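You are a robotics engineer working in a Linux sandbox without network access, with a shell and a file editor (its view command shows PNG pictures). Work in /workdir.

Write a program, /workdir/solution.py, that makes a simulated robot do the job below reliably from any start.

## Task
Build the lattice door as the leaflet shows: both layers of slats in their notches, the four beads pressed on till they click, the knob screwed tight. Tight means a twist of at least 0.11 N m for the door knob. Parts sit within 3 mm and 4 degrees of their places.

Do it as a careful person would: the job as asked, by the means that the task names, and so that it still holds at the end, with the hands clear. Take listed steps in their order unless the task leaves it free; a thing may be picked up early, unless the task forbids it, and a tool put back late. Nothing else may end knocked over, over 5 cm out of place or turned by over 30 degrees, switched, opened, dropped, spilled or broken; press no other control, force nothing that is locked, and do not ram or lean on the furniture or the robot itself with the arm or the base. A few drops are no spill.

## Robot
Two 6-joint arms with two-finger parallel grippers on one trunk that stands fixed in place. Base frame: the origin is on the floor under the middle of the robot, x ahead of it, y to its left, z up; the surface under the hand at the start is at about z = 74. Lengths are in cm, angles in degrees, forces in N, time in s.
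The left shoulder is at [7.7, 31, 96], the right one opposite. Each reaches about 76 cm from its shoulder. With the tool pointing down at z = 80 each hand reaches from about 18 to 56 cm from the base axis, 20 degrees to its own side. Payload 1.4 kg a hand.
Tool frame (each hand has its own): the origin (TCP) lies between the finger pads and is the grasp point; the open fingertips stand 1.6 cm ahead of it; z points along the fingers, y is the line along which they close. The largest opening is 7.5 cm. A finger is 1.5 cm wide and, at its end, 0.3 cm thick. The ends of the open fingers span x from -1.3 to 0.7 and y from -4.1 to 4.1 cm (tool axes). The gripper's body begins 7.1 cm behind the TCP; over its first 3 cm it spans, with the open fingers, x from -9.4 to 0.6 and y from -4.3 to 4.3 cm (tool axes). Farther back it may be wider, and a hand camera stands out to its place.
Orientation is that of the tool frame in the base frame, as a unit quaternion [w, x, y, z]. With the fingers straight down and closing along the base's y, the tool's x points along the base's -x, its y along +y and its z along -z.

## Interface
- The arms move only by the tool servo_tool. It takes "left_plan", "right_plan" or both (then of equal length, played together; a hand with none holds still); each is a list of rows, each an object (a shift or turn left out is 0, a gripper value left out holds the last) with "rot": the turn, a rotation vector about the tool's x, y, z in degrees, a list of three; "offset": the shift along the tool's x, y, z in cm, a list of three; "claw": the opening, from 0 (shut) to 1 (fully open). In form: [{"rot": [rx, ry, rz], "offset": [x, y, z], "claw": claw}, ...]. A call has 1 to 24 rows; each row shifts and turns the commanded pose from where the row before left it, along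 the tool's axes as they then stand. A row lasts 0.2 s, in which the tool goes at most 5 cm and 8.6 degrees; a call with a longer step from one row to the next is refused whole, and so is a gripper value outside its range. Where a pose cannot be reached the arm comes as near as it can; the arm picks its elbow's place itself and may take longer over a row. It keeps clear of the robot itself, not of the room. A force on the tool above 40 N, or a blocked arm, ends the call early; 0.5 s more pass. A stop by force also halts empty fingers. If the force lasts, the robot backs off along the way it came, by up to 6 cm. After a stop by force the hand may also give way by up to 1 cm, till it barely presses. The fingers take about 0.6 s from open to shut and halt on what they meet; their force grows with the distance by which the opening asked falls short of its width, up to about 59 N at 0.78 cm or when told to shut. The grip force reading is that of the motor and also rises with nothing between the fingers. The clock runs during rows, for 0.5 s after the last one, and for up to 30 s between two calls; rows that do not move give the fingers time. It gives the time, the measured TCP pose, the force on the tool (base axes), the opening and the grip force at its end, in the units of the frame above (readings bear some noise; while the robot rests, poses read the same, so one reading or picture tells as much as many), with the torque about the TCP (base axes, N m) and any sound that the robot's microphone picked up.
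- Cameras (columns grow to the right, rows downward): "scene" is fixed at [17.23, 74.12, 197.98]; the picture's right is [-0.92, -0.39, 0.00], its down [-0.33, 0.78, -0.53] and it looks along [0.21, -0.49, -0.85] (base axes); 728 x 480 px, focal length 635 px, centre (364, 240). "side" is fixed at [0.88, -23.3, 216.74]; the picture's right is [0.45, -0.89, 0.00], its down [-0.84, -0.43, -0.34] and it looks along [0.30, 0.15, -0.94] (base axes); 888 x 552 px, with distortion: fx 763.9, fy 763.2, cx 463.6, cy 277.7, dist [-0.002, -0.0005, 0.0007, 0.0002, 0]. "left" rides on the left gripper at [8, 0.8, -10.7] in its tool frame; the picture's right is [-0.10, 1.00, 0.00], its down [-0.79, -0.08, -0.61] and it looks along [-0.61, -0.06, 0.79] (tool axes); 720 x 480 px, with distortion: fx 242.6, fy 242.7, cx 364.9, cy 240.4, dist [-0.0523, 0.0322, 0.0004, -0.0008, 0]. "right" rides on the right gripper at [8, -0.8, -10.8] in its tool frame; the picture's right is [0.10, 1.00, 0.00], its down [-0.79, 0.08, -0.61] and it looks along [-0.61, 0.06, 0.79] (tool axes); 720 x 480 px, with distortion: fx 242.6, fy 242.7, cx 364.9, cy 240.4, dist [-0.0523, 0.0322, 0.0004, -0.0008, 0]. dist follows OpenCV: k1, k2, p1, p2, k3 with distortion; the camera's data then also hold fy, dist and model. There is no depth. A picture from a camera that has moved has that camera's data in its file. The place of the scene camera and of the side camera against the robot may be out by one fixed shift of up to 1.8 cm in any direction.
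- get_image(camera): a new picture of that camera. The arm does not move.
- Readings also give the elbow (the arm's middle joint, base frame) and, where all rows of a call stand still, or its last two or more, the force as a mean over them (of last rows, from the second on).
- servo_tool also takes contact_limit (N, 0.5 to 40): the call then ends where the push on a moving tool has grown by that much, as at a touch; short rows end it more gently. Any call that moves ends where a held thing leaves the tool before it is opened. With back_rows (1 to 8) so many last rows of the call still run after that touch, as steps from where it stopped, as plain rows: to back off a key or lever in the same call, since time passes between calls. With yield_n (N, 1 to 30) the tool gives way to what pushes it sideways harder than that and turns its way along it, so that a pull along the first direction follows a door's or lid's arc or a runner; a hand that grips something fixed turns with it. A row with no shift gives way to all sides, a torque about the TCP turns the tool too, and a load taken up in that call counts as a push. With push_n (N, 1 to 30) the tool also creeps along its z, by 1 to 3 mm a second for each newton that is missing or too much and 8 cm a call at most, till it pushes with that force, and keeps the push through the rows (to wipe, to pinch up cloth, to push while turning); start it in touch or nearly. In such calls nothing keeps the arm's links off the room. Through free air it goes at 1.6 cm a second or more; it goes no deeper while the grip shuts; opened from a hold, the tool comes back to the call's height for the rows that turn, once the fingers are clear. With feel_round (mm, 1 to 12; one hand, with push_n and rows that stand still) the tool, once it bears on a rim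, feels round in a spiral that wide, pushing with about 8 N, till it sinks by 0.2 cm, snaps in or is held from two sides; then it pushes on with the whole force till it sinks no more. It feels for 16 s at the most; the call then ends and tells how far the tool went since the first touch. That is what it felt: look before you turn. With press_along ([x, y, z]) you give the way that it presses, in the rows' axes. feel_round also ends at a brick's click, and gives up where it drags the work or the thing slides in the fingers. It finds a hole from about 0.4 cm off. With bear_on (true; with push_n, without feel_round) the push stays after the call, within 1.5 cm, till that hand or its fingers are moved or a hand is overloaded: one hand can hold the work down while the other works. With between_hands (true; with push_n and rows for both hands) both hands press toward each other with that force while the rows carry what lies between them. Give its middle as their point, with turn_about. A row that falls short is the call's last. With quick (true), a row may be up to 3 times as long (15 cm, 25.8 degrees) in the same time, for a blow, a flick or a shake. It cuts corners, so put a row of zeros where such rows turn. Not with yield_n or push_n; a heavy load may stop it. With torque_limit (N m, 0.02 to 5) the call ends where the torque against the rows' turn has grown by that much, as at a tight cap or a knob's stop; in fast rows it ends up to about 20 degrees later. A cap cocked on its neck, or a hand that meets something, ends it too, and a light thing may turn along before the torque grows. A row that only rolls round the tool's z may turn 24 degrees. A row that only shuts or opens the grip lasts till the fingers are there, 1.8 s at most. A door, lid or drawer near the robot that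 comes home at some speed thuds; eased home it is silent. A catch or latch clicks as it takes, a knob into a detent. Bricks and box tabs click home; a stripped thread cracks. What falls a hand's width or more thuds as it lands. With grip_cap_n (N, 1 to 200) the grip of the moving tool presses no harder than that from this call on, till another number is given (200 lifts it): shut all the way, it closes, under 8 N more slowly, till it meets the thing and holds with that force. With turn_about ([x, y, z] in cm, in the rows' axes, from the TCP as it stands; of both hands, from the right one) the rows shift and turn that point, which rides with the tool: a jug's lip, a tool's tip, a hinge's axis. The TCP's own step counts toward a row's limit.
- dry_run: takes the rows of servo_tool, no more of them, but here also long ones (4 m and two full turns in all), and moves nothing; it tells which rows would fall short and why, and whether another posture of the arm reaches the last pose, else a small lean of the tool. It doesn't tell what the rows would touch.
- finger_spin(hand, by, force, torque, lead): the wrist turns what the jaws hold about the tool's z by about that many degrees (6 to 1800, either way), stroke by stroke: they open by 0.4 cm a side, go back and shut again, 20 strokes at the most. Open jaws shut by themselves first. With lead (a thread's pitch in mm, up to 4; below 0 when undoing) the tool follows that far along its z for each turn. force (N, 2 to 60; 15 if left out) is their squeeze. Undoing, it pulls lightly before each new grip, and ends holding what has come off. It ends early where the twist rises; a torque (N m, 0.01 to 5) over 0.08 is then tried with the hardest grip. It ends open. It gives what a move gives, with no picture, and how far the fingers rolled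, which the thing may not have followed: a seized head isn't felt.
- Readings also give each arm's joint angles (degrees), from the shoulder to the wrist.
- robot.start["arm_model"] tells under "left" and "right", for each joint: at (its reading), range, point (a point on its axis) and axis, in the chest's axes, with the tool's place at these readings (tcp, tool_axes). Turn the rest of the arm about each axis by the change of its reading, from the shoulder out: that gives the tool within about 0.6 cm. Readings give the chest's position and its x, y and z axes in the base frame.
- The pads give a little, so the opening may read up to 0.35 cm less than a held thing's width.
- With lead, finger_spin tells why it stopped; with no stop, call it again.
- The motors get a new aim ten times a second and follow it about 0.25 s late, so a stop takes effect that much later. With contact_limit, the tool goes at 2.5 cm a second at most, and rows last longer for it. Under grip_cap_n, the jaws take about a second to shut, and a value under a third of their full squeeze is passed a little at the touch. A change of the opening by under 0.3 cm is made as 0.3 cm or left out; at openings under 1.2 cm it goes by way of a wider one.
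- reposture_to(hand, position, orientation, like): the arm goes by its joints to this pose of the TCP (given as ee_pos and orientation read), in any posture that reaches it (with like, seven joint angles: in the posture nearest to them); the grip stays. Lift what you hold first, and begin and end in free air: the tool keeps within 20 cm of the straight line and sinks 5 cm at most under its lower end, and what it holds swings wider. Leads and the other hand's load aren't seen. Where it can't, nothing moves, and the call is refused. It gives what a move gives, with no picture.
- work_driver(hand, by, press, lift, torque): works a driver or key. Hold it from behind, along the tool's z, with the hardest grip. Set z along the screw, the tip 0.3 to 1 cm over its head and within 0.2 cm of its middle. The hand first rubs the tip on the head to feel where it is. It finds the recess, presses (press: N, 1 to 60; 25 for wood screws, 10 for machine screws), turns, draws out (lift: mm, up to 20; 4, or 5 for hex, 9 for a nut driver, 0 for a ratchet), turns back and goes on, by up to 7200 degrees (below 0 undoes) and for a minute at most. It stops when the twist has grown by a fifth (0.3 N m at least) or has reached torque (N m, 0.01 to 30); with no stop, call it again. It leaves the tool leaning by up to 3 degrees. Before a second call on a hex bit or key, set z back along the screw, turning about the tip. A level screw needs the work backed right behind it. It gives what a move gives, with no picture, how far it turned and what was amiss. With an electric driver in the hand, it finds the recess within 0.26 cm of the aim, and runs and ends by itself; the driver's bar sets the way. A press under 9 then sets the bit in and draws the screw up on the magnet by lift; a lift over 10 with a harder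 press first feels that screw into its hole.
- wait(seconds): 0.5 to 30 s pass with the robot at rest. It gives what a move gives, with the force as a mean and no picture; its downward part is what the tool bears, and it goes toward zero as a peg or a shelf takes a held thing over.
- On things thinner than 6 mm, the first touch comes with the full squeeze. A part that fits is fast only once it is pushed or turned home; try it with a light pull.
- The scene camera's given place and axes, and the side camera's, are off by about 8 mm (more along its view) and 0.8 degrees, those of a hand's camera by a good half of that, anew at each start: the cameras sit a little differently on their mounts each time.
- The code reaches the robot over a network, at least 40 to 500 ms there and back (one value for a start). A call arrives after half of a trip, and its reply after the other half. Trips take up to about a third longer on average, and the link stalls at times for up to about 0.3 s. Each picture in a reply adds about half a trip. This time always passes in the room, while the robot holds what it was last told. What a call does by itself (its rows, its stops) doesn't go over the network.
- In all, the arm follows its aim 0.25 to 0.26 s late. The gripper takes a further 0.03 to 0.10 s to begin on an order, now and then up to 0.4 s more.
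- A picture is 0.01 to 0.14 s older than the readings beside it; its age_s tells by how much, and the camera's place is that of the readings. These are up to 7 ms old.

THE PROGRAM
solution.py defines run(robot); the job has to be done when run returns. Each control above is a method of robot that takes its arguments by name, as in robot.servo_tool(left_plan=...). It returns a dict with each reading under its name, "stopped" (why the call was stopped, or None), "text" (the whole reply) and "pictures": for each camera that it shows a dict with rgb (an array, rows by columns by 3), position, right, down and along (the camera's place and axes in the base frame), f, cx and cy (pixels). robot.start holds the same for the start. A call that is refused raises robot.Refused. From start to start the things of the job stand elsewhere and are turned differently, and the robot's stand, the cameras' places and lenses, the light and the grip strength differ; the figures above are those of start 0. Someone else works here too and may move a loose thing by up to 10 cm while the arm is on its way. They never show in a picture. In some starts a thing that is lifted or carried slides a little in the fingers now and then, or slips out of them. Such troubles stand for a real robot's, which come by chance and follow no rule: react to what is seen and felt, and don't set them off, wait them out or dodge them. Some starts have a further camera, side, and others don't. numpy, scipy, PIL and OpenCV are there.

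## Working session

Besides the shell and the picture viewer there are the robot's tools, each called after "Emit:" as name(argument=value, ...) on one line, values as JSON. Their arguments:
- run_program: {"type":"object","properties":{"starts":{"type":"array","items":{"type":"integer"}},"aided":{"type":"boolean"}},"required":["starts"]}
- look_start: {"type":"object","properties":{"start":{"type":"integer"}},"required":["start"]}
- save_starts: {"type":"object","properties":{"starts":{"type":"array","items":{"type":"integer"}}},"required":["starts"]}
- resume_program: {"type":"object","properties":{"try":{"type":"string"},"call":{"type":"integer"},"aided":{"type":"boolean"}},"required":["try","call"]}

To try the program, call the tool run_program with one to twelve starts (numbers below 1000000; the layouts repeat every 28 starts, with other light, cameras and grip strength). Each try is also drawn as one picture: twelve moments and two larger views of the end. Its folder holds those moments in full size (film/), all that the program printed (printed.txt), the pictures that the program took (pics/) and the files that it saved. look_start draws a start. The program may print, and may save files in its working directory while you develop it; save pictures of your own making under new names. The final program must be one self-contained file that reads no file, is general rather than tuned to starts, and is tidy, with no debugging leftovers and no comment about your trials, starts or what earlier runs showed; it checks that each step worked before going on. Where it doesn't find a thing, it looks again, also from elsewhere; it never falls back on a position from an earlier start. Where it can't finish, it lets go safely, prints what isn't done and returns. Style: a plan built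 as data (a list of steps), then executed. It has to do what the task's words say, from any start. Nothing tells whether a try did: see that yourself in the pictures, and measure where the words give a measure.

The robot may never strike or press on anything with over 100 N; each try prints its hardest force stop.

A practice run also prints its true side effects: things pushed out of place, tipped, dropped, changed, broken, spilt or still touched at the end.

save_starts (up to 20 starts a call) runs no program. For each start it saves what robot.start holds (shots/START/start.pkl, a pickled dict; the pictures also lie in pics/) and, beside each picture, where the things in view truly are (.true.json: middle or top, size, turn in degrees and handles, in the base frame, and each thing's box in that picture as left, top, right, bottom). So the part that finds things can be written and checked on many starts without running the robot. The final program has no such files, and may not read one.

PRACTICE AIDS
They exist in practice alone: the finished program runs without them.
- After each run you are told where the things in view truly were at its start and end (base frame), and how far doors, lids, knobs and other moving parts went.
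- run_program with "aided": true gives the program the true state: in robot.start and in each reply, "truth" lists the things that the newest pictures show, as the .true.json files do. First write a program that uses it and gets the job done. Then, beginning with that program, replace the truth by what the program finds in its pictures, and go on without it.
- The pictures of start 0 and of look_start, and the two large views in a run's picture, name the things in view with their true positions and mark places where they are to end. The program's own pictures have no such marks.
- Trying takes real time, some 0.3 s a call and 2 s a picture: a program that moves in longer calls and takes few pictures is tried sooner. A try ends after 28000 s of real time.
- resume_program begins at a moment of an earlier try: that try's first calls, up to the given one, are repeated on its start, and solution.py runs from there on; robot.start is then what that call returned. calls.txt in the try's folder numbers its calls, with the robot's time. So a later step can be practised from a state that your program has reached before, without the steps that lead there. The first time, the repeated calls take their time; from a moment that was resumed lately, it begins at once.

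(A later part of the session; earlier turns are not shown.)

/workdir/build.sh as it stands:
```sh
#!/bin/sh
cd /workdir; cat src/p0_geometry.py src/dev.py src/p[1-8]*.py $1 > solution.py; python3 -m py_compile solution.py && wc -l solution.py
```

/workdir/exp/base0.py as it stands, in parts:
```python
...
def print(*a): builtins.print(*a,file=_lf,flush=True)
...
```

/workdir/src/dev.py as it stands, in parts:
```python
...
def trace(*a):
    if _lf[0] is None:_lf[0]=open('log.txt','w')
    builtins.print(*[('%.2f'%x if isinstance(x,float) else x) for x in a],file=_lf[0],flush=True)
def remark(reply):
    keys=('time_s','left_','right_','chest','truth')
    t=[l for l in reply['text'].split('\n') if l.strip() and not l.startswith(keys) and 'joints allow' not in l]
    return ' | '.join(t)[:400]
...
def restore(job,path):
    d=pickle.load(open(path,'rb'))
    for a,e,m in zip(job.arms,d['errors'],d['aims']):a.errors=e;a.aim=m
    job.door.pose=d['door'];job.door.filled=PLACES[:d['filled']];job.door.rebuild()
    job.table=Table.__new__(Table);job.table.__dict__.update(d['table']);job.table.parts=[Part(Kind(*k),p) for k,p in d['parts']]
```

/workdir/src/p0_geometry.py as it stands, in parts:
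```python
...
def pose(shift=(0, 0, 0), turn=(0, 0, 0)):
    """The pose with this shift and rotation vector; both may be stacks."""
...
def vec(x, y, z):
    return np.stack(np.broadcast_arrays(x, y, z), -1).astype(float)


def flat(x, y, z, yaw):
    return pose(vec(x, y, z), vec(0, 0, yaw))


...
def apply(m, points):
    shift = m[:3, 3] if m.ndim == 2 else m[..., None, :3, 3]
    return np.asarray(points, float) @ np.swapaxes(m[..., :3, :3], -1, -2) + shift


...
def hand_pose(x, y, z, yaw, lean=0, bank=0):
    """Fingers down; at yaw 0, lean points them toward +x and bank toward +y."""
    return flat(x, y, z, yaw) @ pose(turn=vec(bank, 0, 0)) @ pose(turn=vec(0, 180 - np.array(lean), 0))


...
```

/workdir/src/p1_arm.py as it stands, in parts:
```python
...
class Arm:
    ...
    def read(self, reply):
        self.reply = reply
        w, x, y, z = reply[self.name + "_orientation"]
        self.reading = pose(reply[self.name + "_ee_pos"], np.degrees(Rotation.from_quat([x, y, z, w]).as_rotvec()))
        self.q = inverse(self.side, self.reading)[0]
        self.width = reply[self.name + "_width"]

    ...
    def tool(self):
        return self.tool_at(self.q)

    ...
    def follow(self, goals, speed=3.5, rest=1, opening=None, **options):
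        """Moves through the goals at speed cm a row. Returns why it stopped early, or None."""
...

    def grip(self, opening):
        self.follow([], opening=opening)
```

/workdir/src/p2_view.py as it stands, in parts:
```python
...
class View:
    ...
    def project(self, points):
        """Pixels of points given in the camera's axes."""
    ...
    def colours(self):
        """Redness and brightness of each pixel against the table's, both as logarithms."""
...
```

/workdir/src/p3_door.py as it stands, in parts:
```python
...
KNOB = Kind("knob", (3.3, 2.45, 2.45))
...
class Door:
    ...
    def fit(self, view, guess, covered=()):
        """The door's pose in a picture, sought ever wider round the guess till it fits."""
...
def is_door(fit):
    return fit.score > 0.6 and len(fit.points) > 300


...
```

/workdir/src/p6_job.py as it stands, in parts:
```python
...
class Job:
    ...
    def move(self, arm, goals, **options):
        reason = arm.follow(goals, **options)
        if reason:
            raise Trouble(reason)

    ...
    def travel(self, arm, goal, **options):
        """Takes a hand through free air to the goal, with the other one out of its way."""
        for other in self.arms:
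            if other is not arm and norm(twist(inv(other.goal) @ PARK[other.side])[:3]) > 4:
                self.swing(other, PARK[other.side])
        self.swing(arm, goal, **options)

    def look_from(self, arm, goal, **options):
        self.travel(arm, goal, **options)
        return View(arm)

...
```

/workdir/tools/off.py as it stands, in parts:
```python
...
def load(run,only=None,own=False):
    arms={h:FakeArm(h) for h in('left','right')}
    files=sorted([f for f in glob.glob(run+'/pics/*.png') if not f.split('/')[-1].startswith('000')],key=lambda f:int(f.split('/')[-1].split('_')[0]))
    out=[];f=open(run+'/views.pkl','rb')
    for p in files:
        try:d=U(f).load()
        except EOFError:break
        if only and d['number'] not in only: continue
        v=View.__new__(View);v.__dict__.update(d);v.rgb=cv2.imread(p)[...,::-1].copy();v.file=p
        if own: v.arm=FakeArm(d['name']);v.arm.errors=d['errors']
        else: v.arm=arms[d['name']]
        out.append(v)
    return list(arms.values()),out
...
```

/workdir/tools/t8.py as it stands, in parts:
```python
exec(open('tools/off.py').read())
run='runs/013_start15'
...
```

View /workdir/v/a.png

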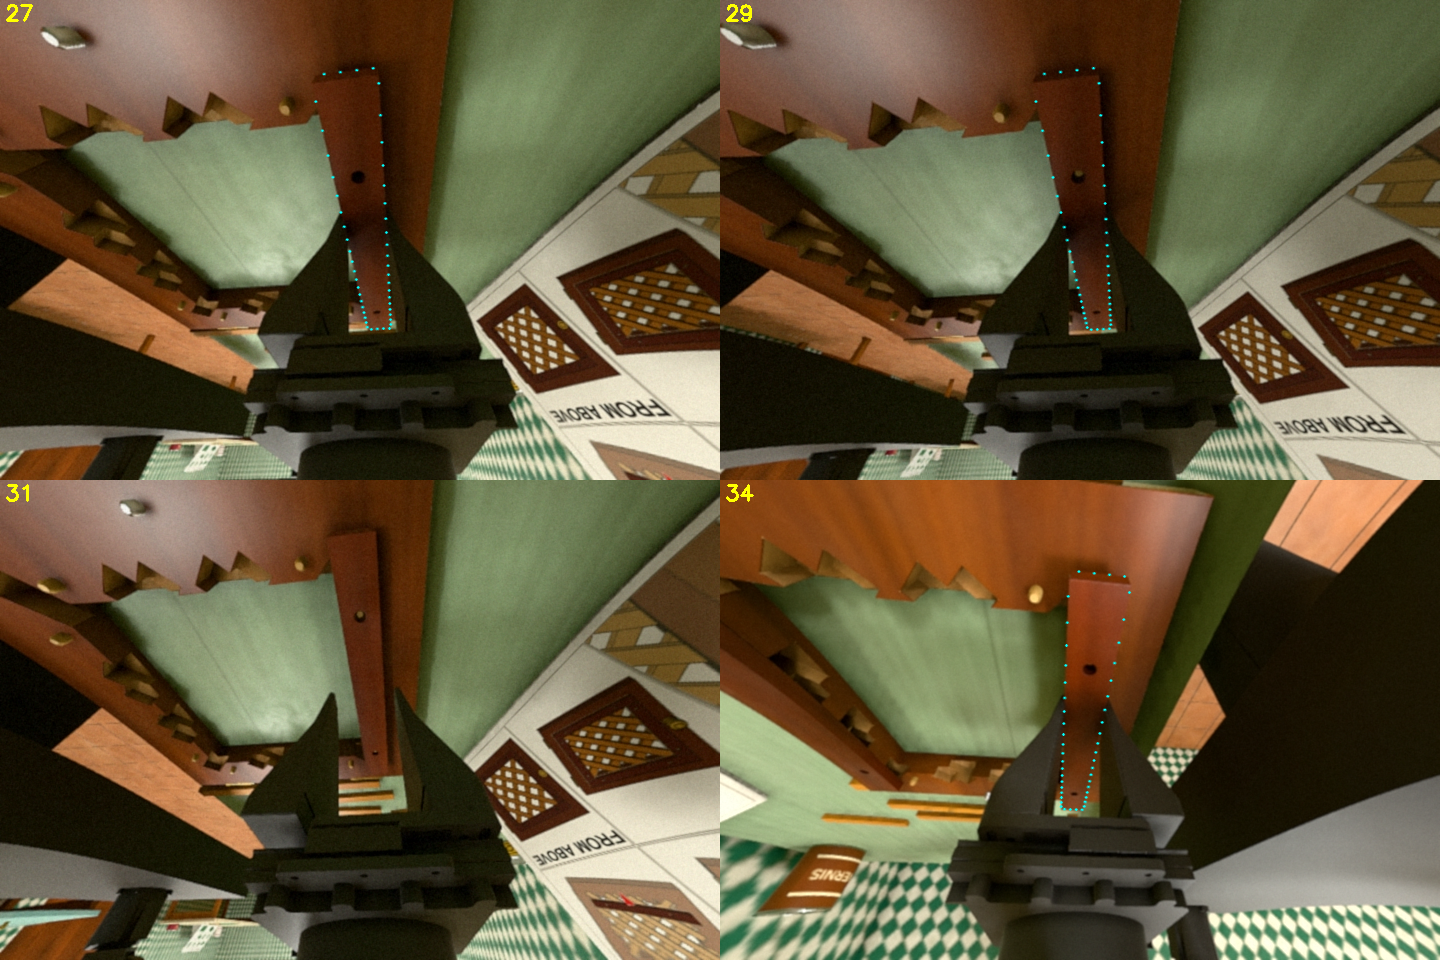

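Emit:
resume_program(try="015_start15", call=69, aided=true)

```text
start 15: the program ran to its end; ended at 119 s after 6 calls; force stops 0; side effects: lattice frame is still touched; lattice long bead0 is still touched; picture: runs/016_start15/film.png
truly, at the start (base frame, cm): door frame middle [34.3, 0.2, 75.8], turned -89.0 degrees; long slat middle [38.8, 17.6, 74.4], turned 1.0 degrees; medium slat middle [41.4, 24.3, 74.4], turned -1.0 degrees; medium slat middle [39.0, 28.5, 74.4], turned 0.0 degrees; short slat middle [22.9, 31.7, 74.4], turned 97.0 degrees; short slat middle [59.2, 32.2, 74.4], turned 173.0 degrees; long slat middle [30.2, -19.1, 74.4], turned -178.0 degrees; medium slat middle [36.4, -23.7, 74.4], turned 4.0 degrees; medium slat middle [34.1, -28.6, 74.4], turned -2.0 degrees; short slat middle [56.7, -50.8, 74.4], turned -27.0 degrees; short slat middle [52.4, -30.1, 74.4], turned 12.0 degrees; long bead middle [41.1, 39.2, 74.5], turned 177.0 degrees; short bead middle [33.3, 54.2, 74.5], turned 140.0 degrees; long bead middle [36.2, -38.3, 74.5], turned 0.0 degrees; short bead middle [43.4, -43.0, 74.5], turned -88.0 degrees; door knob middle [21.8, 43.4, 75.2], turned 179.0 degrees
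truly, at the end (base frame, cm): door frame middle [34.3, 0.2, 75.8], turned -89.0 degrees; long slat middle [38.8, 17.6, 74.4], turned 1.0 degrees; medium slat middle [41.4, 24.3, 74.4], turned -1.0 degrees; medium slat middle [39.0, 28.5, 74.4], turned 0.0 degrees; short slat middle [22.9, 31.7, 74.4], turned 97.0 degrees; short slat middle [59.2, 32.2, 74.4], turned 173.0 degrees; long slat middle [30.2, -19.1, 74.4], turned -178.0 degrees; medium slat middle [36.4, -23.7, 74.4], turned 4.0 degrees; medium slat middle [34.1, -28.6, 74.4], turned -2.0 degrees; short slat middle [56.7, -50.8, 74.4], turned -27.0 degrees; short slat middle [52.4, -30.1, 74.4], turned 12.0 degrees; long bead middle [44.3, 0.7, 77.1], turned 91.0 degrees; short bead middle [33.3, 54.2, 74.5], turned 140.0 degrees; long bead middle [36.2, -38.3, 74.5], turned 0.0 degrees; short bead middle [43.4, -43.0, 74.5], turned -88.0 degrees; door knob middle [21.8, 43.4, 75.2], turned 179.0 degrees
```

```bash
cd /workdir; f=$(ls -d runs/* | tail -1); cat $f/log.txt | cut -c1-400; grep "door fit" runs/015_start15/log.txt
```

```text
15 t 108.50 [44.4   3.83 78.5 ] [-0.5, 0.9, 11.8]  [[76.7, 77.8], [74.0, 75.0]]
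20 t 110.60 [44.37  3.83 78.27] [-2.5, 1.5, 17.7] heard: snap [[76.6, 77.7], [74.0, 75.0]]
25 t 112.80 [44.37  3.84 78.18] [-7.0, 5.3, 23.8]  [[76.6, 77.7], [74.0, 75.0]]
30 t 115.00 [44.37  3.83 78.09] [-8.1, 7.6, 27.5]  [[76.6, 77.7], [74.0, 75.0]]
30 t 117.10 [44.37  3.81 78.05] [-10.3, 7.3, 30.0]  [[76.6, 77.7], [74.0, 75.0]]
30 t 118.50 [44.37  3.81 78.05] [-8.8, 6.5, 29.8]  [[76.6, 77.7], [74.0, 75.0]]
time_s: 118.5
left_ee_pos: [44.37, 3.81, 78.05]
left_orientation: [0.08, 0.714, 0.692, -0.066]
left_ft_force: [-8.8, 6.5, 29.8]
left_mean force: [-9.56, 6.74, 29.78]
left_ft_torque: [-0.15, 0.03, -0.23]
left_width: 2.29
left_finger_force: 55.9
left_joint angles: [35.5, 51.0, 0.0, 76.3, 45.0, 80.9, -55.7]
left_elbow: [24.27, 16.91, 112.59]
right_ee_pos: [28.55, -45.55, 94.88]
right_orientation: [0.001, 0.175, 0.984, -0.022]
right_ft_force: [-0.1, 0.6, -0.6]
right_mean force: [-0.35, -0.25, -0.31]
right_ft_torque: [0.02, -0.02, 0.01]
right_width: 7.5
right_finger_force: 0.1
right_joint angles: [-31.4, 9.2, 0.0, 101.7, 68.1, 92.4, -11.1]
right_elbow: [11.31, -33.19, 122.1]
left joints allow a turn about the tool's z of: [60.0, -180.0]
chest position: [-0.07, 0.0, 95.99]
chest axes: [[1.0, 0.0, 0.0006], [0.0, 1.0, -0.0001], [-0.0006, 0.0001, 1.0]]
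door fit 0.91 433 [-0.05  0.1   0.13  0.05  0.1   0.13]
door fit 0.94 432 [ 0.1  -0.08  0.09  0.07  0.08 -0.09]
door fit 0.94 296 [-0.13 -0.1   0.    0.05 -0.09  0.06]
```

```bash
cd /workdir; python3 - <<'E'
s=open('src/p3_door.py').read()
s=s.replace("len(fit.points) > 300","len(fit.points) > 200")
open('src/p3_door.py','w').write(s)
s=open('src/p1_arm.py').read()
s=s.replace('''    def grip(self, opening):''','''    def press(self, force, rows=8, **options):
        """Presses straight down. Returns whether something was heard to click."""
        down = self.tool[:3, :3].T @ (0, 0, -1)
        plan = {self.name + "_plan": [{"offset": [0, 0, 0]}] * rows}
        self.read(self.robot.servo_tool(**plan, push_n=force, press_along=down.tolist(), **options))
        trace(self.name, "t %.0f" % self.reply["time_s"], "press", force, self.tool[:3, 3], self.reply[self.name + "_ft_force"], remark(self.reply))
        return any(sound in self.reply["text"] for sound in ("snap", "click"))

    def grip(self, opening):''')
open('src/p1_arm.py','w').write(s)
E
grep -n " 70.5 s\| 70.4 s\| 70.6 s" runs/015_start15/calls.txt; cat > exp/e9.py <<'E'


def run(robot):
    job = Job(robot);restore(job,'/workdir/runs/015_start15/cp_0.pkl')
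    k=[p for p in job.table.parts if p.kind==KNOB][0];a=job.arms[0]
    job.travel(a,hand_pose(30,40,88,0))
    for yaw,lean,z in((0,0,83),(0,0,79),(60,0,79),(-50,0,80)):
        job.look_from(a,hand_pose(k.pose[0,3]+2,k.pose[1,3],z,yaw,lean),opening=6)
    job.travel(a,hand_pose(32,30,84,0),opening=0)
    job.move(a,[hand_pose(33,46,84,0),hand_pose(33,46,76,0)])
    a.press(15);a.press(25)
    r=robot.servo_tool(left_plan=[{'offset':[0,0,-.5]}]*2);a.read(r);trace(a.tool[:3,3],r['left_ft_force'],remark(r))
    r=robot.servo_tool(left_plan=[{'offset':[0,0,-.5]}]*2);a.read(r);trace(a.tool[:3,3],r['left_ft_force'],remark(r))
    a.press(1);a.press(1)
    for i in range(3):
        r=robot.servo_tool(left_plan=[{'offset':[0,0,-.5]}]*2);a.read(r);trace(a.tool[:3,3],r['left_ft_force'],remark(r))
    r=robot.servo_tool(left_plan=[{'offset':[0,0,-2]}]*4);a.read(r);trace(a.tool[:3,3],r['left_ft_force'],remark(r))
    a.aim=a.reading;a.follow([hand_pose(70,46,84,0)]);trace(a.reply['text'][-500:])
E
./build.sh exp/e9.py
```

```text
49:49 70.5 s servo_tool
50:50 70.5 s get_image
1156 solution.py
```

Emit:
resume_program(try="015_start15", call=50)

```text
start 15: the program ran to its end; ended at 110 s after 23 calls; force stops 0; side effects: none; picture: runs/017_start15/film.png
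truly, at the start (base frame, cm): door frame middle [34.3, 0.2, 75.8], turned -89.0 degrees; long slat middle [38.8, 17.6, 74.4], turned 1.0 degrees; medium slat middle [41.4, 24.3, 74.4], turned -1.0 degrees; medium slat middle [39.0, 28.5, 74.4], turned 0.0 degrees; short slat middle [22.9, 31.7, 74.4], turned 97.0 degrees; short slat middle [59.2, 32.2, 74.4], turned 173.0 degrees; long slat middle [30.2, -19.1, 74.4], turned -178.0 degrees; medium slat middle [36.4, -23.7, 74.4], turned 4.0 degrees; medium slat middle [34.1, -28.6, 74.4], turned -2.0 degrees; short slat middle [56.7, -50.8, 74.4], turned -27.0 degrees; short slat middle [52.4, -30.1, 74.4], turned 12.0 degrees; long bead middle [41.1, 39.2, 74.5], turned 177.0 degrees; short bead middle [33.3, 54.2, 74.5], turned 140.0 degrees; long bead middle [36.2, -38.3, 74.5], turned 0.0 degrees; short bead middle [43.4, -43.0, 74.5], turned -88.0 degrees; door knob middle [21.8, 43.4, 75.2], turned 179.0 degrees
truly, at the end (base frame, cm): door frame middle [34.3, 0.2, 75.8], turned -89.0 degrees; long slat middle [38.8, 17.6, 74.4], turned 1.0 degrees; medium slat middle [41.4, 24.3, 74.4], turned -1.0 degrees; medium slat middle [39.0, 28.5, 74.4], turned 0.0 degrees; short slat middle [22.9, 31.7, 74.4], turned 97.0 degrees; short slat middle [59.2, 32.2, 74.4], turned 173.0 degrees; long slat middle [30.2, -19.1, 74.4], turned -178.0 degrees; medium slat middle [36.4, -23.7, 74.4], turned 4.0 degrees; medium slat middle [34.1, -28.6, 74.4], turned -2.0 degrees; short slat middle [56.7, -50.8, 74.4], turned -27.0 degrees; short slat middle [52.4, -30.1, 74.4], turned 12.0 degrees; long bead middle [41.1, 39.2, 74.5], turned 177.0 degrees; short bead middle [33.3, 54.2, 74.5], turned 140.0 degrees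; long bead middle [36.2, -38.3, 74.5], turned 0.0 degrees; short bead middle [43.4, -43.0, 74.5], turned -88.0 degrees; door knob middle [21.8, 43.4, 75.2], turned 179.0 degrees
```

```bash
cd /workdir; f=$(ls -d runs/* | tail -1); cat $f/log.txt | cut -c1-400; ls $f/pics | head; python3 - $f <<'E'
import sys,cv2,glob,numpy as np
F=sorted(g for g in glob.glob(sys.argv[1]+'/pics/*.png') if '000_' not in g)
ims=[]
for f in F[-4:]:
    im=cv2.imread(f);ims.append(cv2.resize(im[20:250,250:480],None,fx=3,fy=3,interpolation=cv2.INTER_CUBIC))
cv2.imwrite('v/a.png',np.vstack([np.hstack(ims[:2]),np.hstack(ims[2:])]))
E
```

```text
way 14 0 0 lack 0.00
right t 74 at [ 28.03 -45.02  94.87] lag [ 0.03 -0.02 -0.14] [-0.15  0.23  0.3 ] w 7.50 
way 4 0 0 lack 0.00
left t 76 at [30.03 39.93 87.92] lag [ 0.03 -0.07 -0.08] [ 0.04 -0.24 -0.41] w 7.50 
way 4 0 0 lack 0.00
left t 77 at [23.01 43.34 83.02] lag [ 0.06 -0.05  0.02] [0.24 0.05 0.16] w 6.00 
view 1 left
way 3 0 0 lack 0.00
left t 79 at [23.05 43.43 79.12] lag [0.09 0.04 0.12] [ 0.01 -0.18  0.05] w 6.00 
view 2 left
way 12 0 0 lack 0.00
left t 82 at [23.04 43.27 78.86] lag [ 0.08 -0.11 -0.14] [0.24 0.08 0.03] w 6.00 
view 3 left
way 20 0 0 lack 0.00
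left t 87 at [23.05 43.41 79.88] lag [ 0.09  0.02 -0.12] [ 0.18 -0.11 -0.38] w 6.00 
view 4 left
way 16 0 0 lack 0.00
left t 91 at [32.08 29.94 83.87] lag [ 0.07 -0.06 -0.13] [ 0.02  0.   -0.42] w 0.00 
left t 93 at [33.08 45.96 76.07] lag [ 0.08 -0.04  0.07] [ 0.03 -0.21 -0.41] w 0.00 
left t 96 press 15 [33.17 45.99 75.66] [-2.9, -1.5, 14.5] 
left t 98 press 25 [33.14 46.06 75.54] [-4.5, -3.1, 24.5] 
[33.19 46.03 75.61] [-0.7, -0.9, 17.9] 
[33.17 46.05 75.7 ] [2.7, -0.4, 11.1] 
left t 102 press 1 [33.16 46.04 75.75] [1.2, -0.9, 7.2] 
left t 104 press 1 [33.13 46.05 75.75] [2.5, -0.2, 5.6] 
[33.1  45.95 75.87] [1.7, 0.6, -1.8] 
[32.84 45.99 76.76] [-1.0, -0.8, -0.9] 
[32.78 45.93 77.72] [-1.8, -1.1, -0.5] 
[32.6  45.9  85.79] [0.8, 0.0, -0.4] 
left t 110 at [53.58 42.13 81.8 ] lag [0.57 0.1  0.89] [-0.38 -2.38  0.05] w 0.00 

left_elbow: [32.58, 36.21, 103.49]
right_ee_pos: [28.56, -45.58, 94.8]
right_orientation: [0.001, 0.178, 0.984, -0.022]
right_ft_force: [0.1, 0.4, -0.2]
right_ft_torque: [-0.04, -0.04, -0.01]
right_width: 7.5
right_finger_force: 0.0
right_joint angles: [-31.5, 9.2, 0.0, 101.9, 67.9, 92.3, -10.9]
right_elbow: [11.31, -33.19, 122.11]
left joints allow a turn about the tool's z of: [100.0, -140.0]
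chest position: [-0.02, -0.01, 95.99]
chest axes: [[1.0, 0.0, 0.0], [0.0, 1.0, 0.0], [0.0, 0.0, 1.0]]
063_right.json
063_right.png
068_left.json
068_left.png
070_left.json
070_left.png
073_left.json
073_left.png
075_left.json
075_left.png
```

View /workdir/v/a.png

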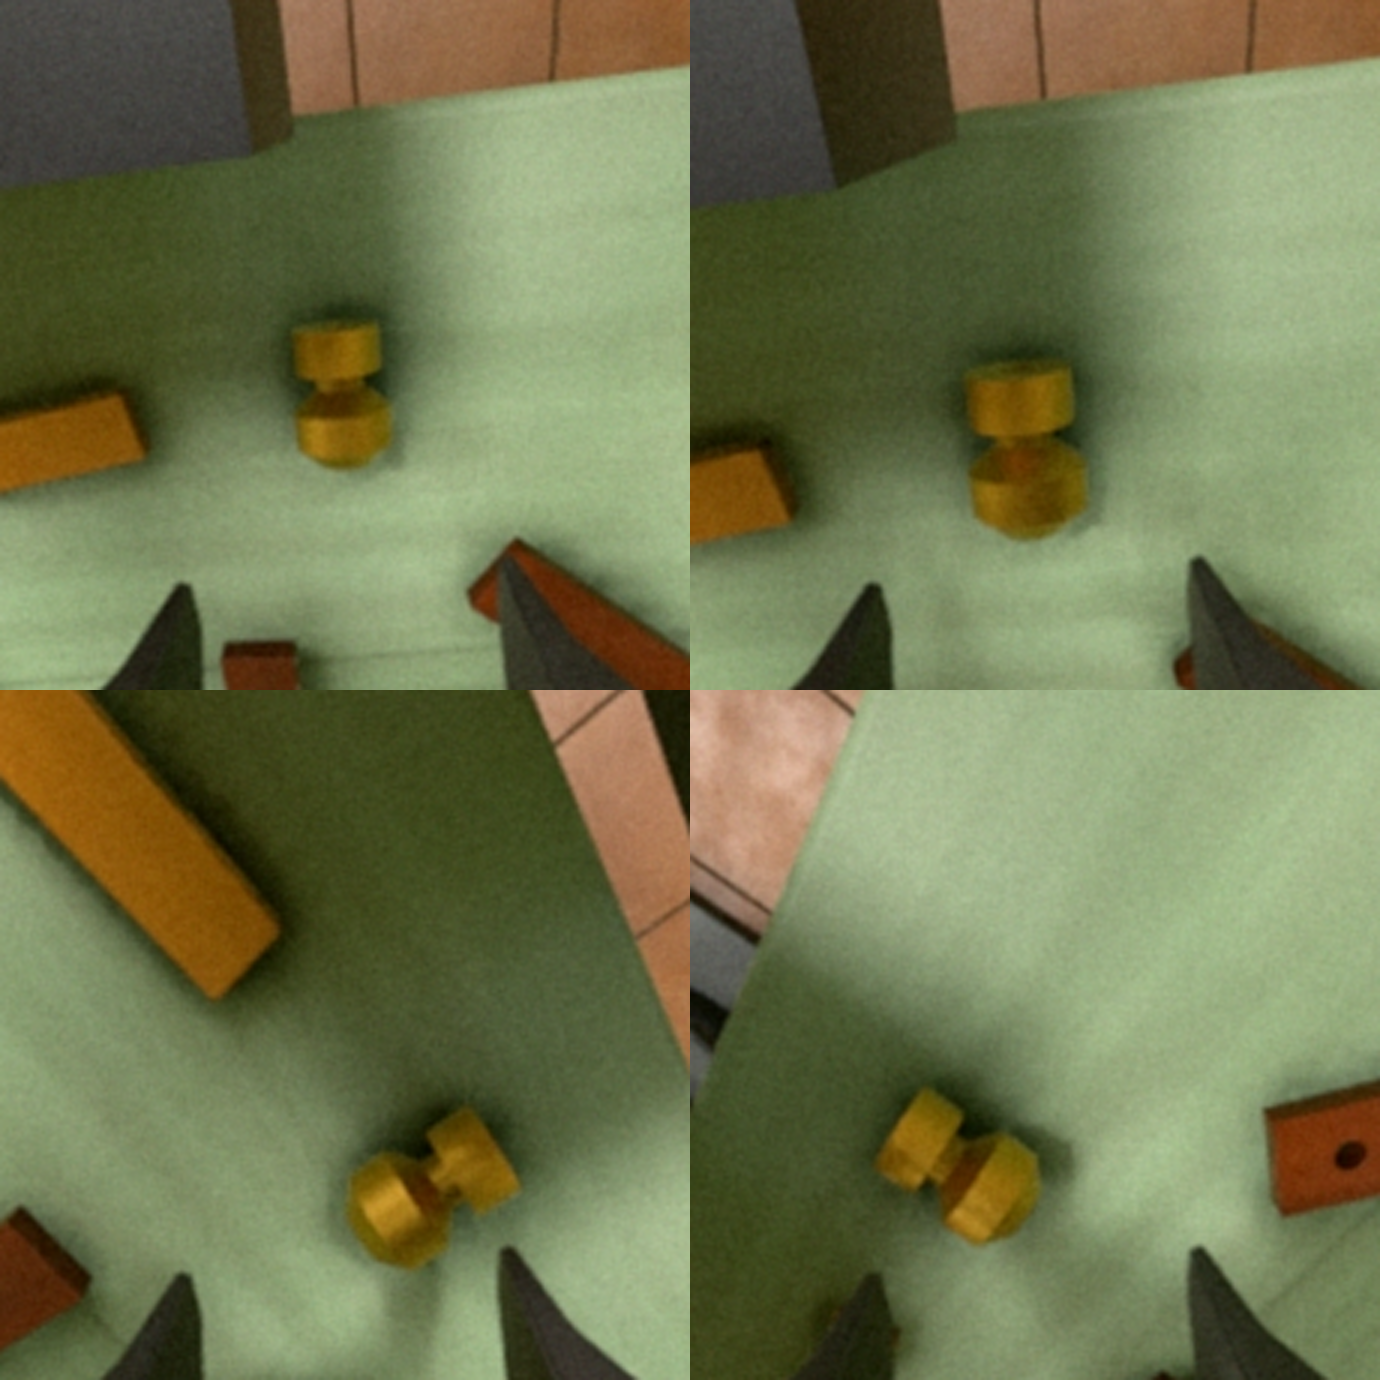

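```bash
cd /workdir; python3 - <<'E'
s=open('tools/off.py').read()
s=s.replace("""    out=[];f=open""","""    n=sum(1 for l in open(run+'/log.txt') if l.startswith('view '));files=files[-n:]
    out=[];f=open""")
open('tools/off.py','w').write(s)
E
cat > tools/t9.py <<'E'
exec(open('tools/off.py').read())
from scipy.optimize import minimize
arms,V=load('runs/017_start15',own=True)
A=np.radians(np.arange(0,360,15))
def pieces(p):
    rf,hf,rn,z1,z2,z3,rt,rh=p
    ring=lambda z,r:vec(r*np.cos(A),r*np.sin(A),z)
    return [np.vstack([ring(*a) for a in g]) for g in([(0,rf),(hf,rf)],[(hf,rn),(z1,rn)],[(z1,rn),(z2,rh),(z3,rh),(3.3,rt)])]
LY=pose((0,0,1.225),(0,84,0))@pose((0,0,-2.45))
S=4
def prep(v,th):
    c=v.project(apply(inv(v.camera),[21,43.3,75]));o=(c-50).astype(int)
    e=np.clip(v.colours[o[1]:o[1]+100,o[0]:o[0]+100,0]/th-1,-1,1)
    return o,cv2.resize(e,None,fx=S,fy=S),inv(v.camera)
def cover(v,pr,W,P):
    o,e,C=pr;im=np.zeros(e.shape,np.uint8)
    for p in P:cv2.fillConvexPoly(im,cv2.convexHull((((v.project(apply(C@W,p))-o+.5)*S-.5)*16).astype(np.int32)),1,8,4)
    return im
for th in(.15,.22):
    PR=[prep(v,th) for v in V]
    def f(x):
        P=pieces(x[:8]);return -sum((cover(v,pr,flat(x[8+3*i],x[9+3*i],74,x[10+3*i]*20)@LY,P)*pr[1]).sum() for i,(v,pr) in enumerate(zip(V,PR)))
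    x=np.r_[1.025,1.15,.5,1.6,2.05,2.85,.6,1.225,[21.6,43.3,0]*4]
    for k in range(3):
        r=minimize(f,x,method='Nelder-Mead',options=dict(initial_simplex=x+np.vstack([np.zeros(20),np.eye(20)*.15]),maxfev=1200,adaptive=True));x=r.x
    print(th,x,r.fun)
ims=[]
for i,(v,pr) in enumerate(zip(V,PR)):
    o=pr[0];im=cv2.resize(v.rgb[o[1]:o[1]+100,o[0]:o[0]+100,::-1],None,fx=S,fy=S,interpolation=cv2.INTER_CUBIC)
    m=cover(v,pr,flat(x[8+3*i],x[9+3*i],74,x[10+3*i]*20)@LY,pieces(x[:8]));cv2.drawContours(im,cv2.findContours(m,0,1)[0],-1,(255,255,0),1)
    ims.append(np.vstack([im[50:350],np.dstack([(pr[1][50:350]*127+128).astype(np.uint8)]*3)])[:,50:350])
cv2.imwrite('v/a.png',np.hstack(ims))
E
python3 tools/t9.py
```

```text
0.15 [ 1.03  1.06  0.67  1.41  1.95  2.81  0.57  1.21 21.95 43.32 -0.04 21.92 43.37 -0.01 21.82 43.44 -0.02 21.89 43.24 -0.03] -91402.9140625
0.22 [ 0.97  1.    0.63  1.39  1.94  2.77  0.28  1.14 22.   43.32 -0.03 21.98 43.36 -0.   21.85 43.44 -0.03 21.92 43.21 -0.03] -68482.6796875
```

View /workdir/v/a.png

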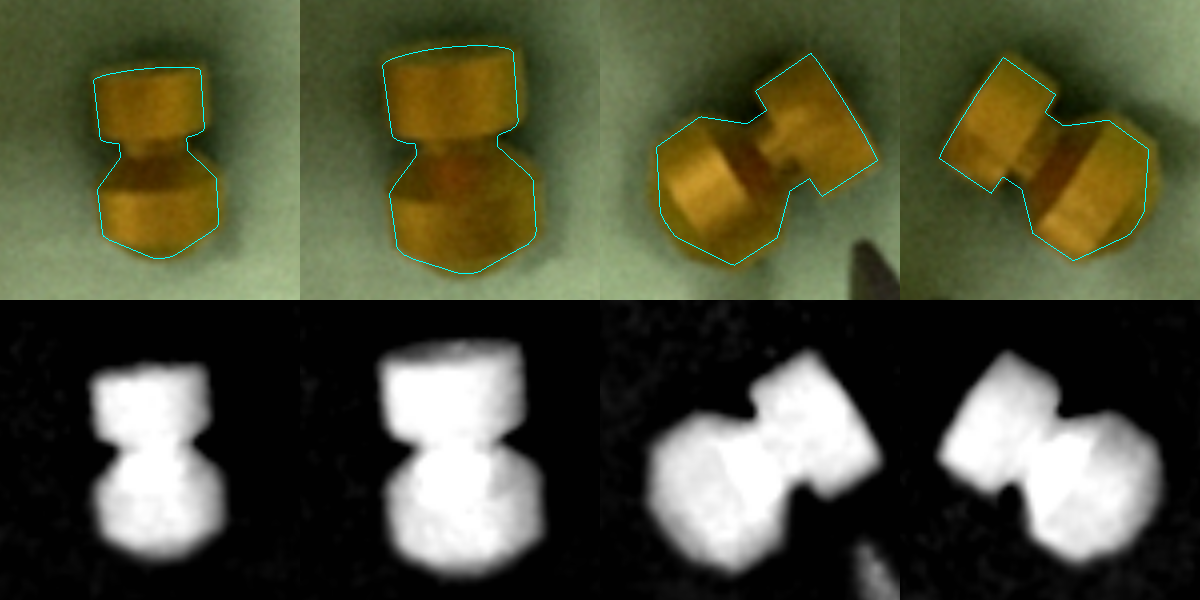

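```bash
cd /workdir; ls; ls src exp tools; wc -l src/*; cat build.sh
```

```text
__pycache__
build.sh
exp
pics
runs
shots
solution.py
src
start0
tools
v
exp:
base0.py
e1.py
e2.py
e3.py
e4.py
e5.py
e6.py
e7.py
e8.py
e9.py
kin.py

src:
dev.py
p0_geometry.py
p1_arm.py
p2_view.py
p3_door.py
p4_table.py
p5_reach.py
p6_job.py

tools:
a1.py
f1.py
f2.py
f3.py
f4.py
fing.py
fm.py
g.py
k1.py
k2.py
k3.py
l1.py
l2.py
lay.py
lay2.py
m1.py
m2.py
mont.py
off.py
r1.py
t0.py
t1.py
t2.py
t3.py
t4.py
t5.py
t6.py
t7.py
t8.py
t9.py
tab.py
   36 src/dev.py
  125 src/p0_geometry.py
  111 src/p1_arm.py
  148 src/p2_view.py
  192 src/p3_door.py
  120 src/p4_table.py
  160 src/p5_reach.py
  246 src/p6_job.py
 1138 total
#!/bin/sh
cd /workdir; cat src/p0_geometry.py src/dev.py src/p[1-8]*.py $1 > solution.py; python3 -m py_compile solution.py && wc -l solution.py
```

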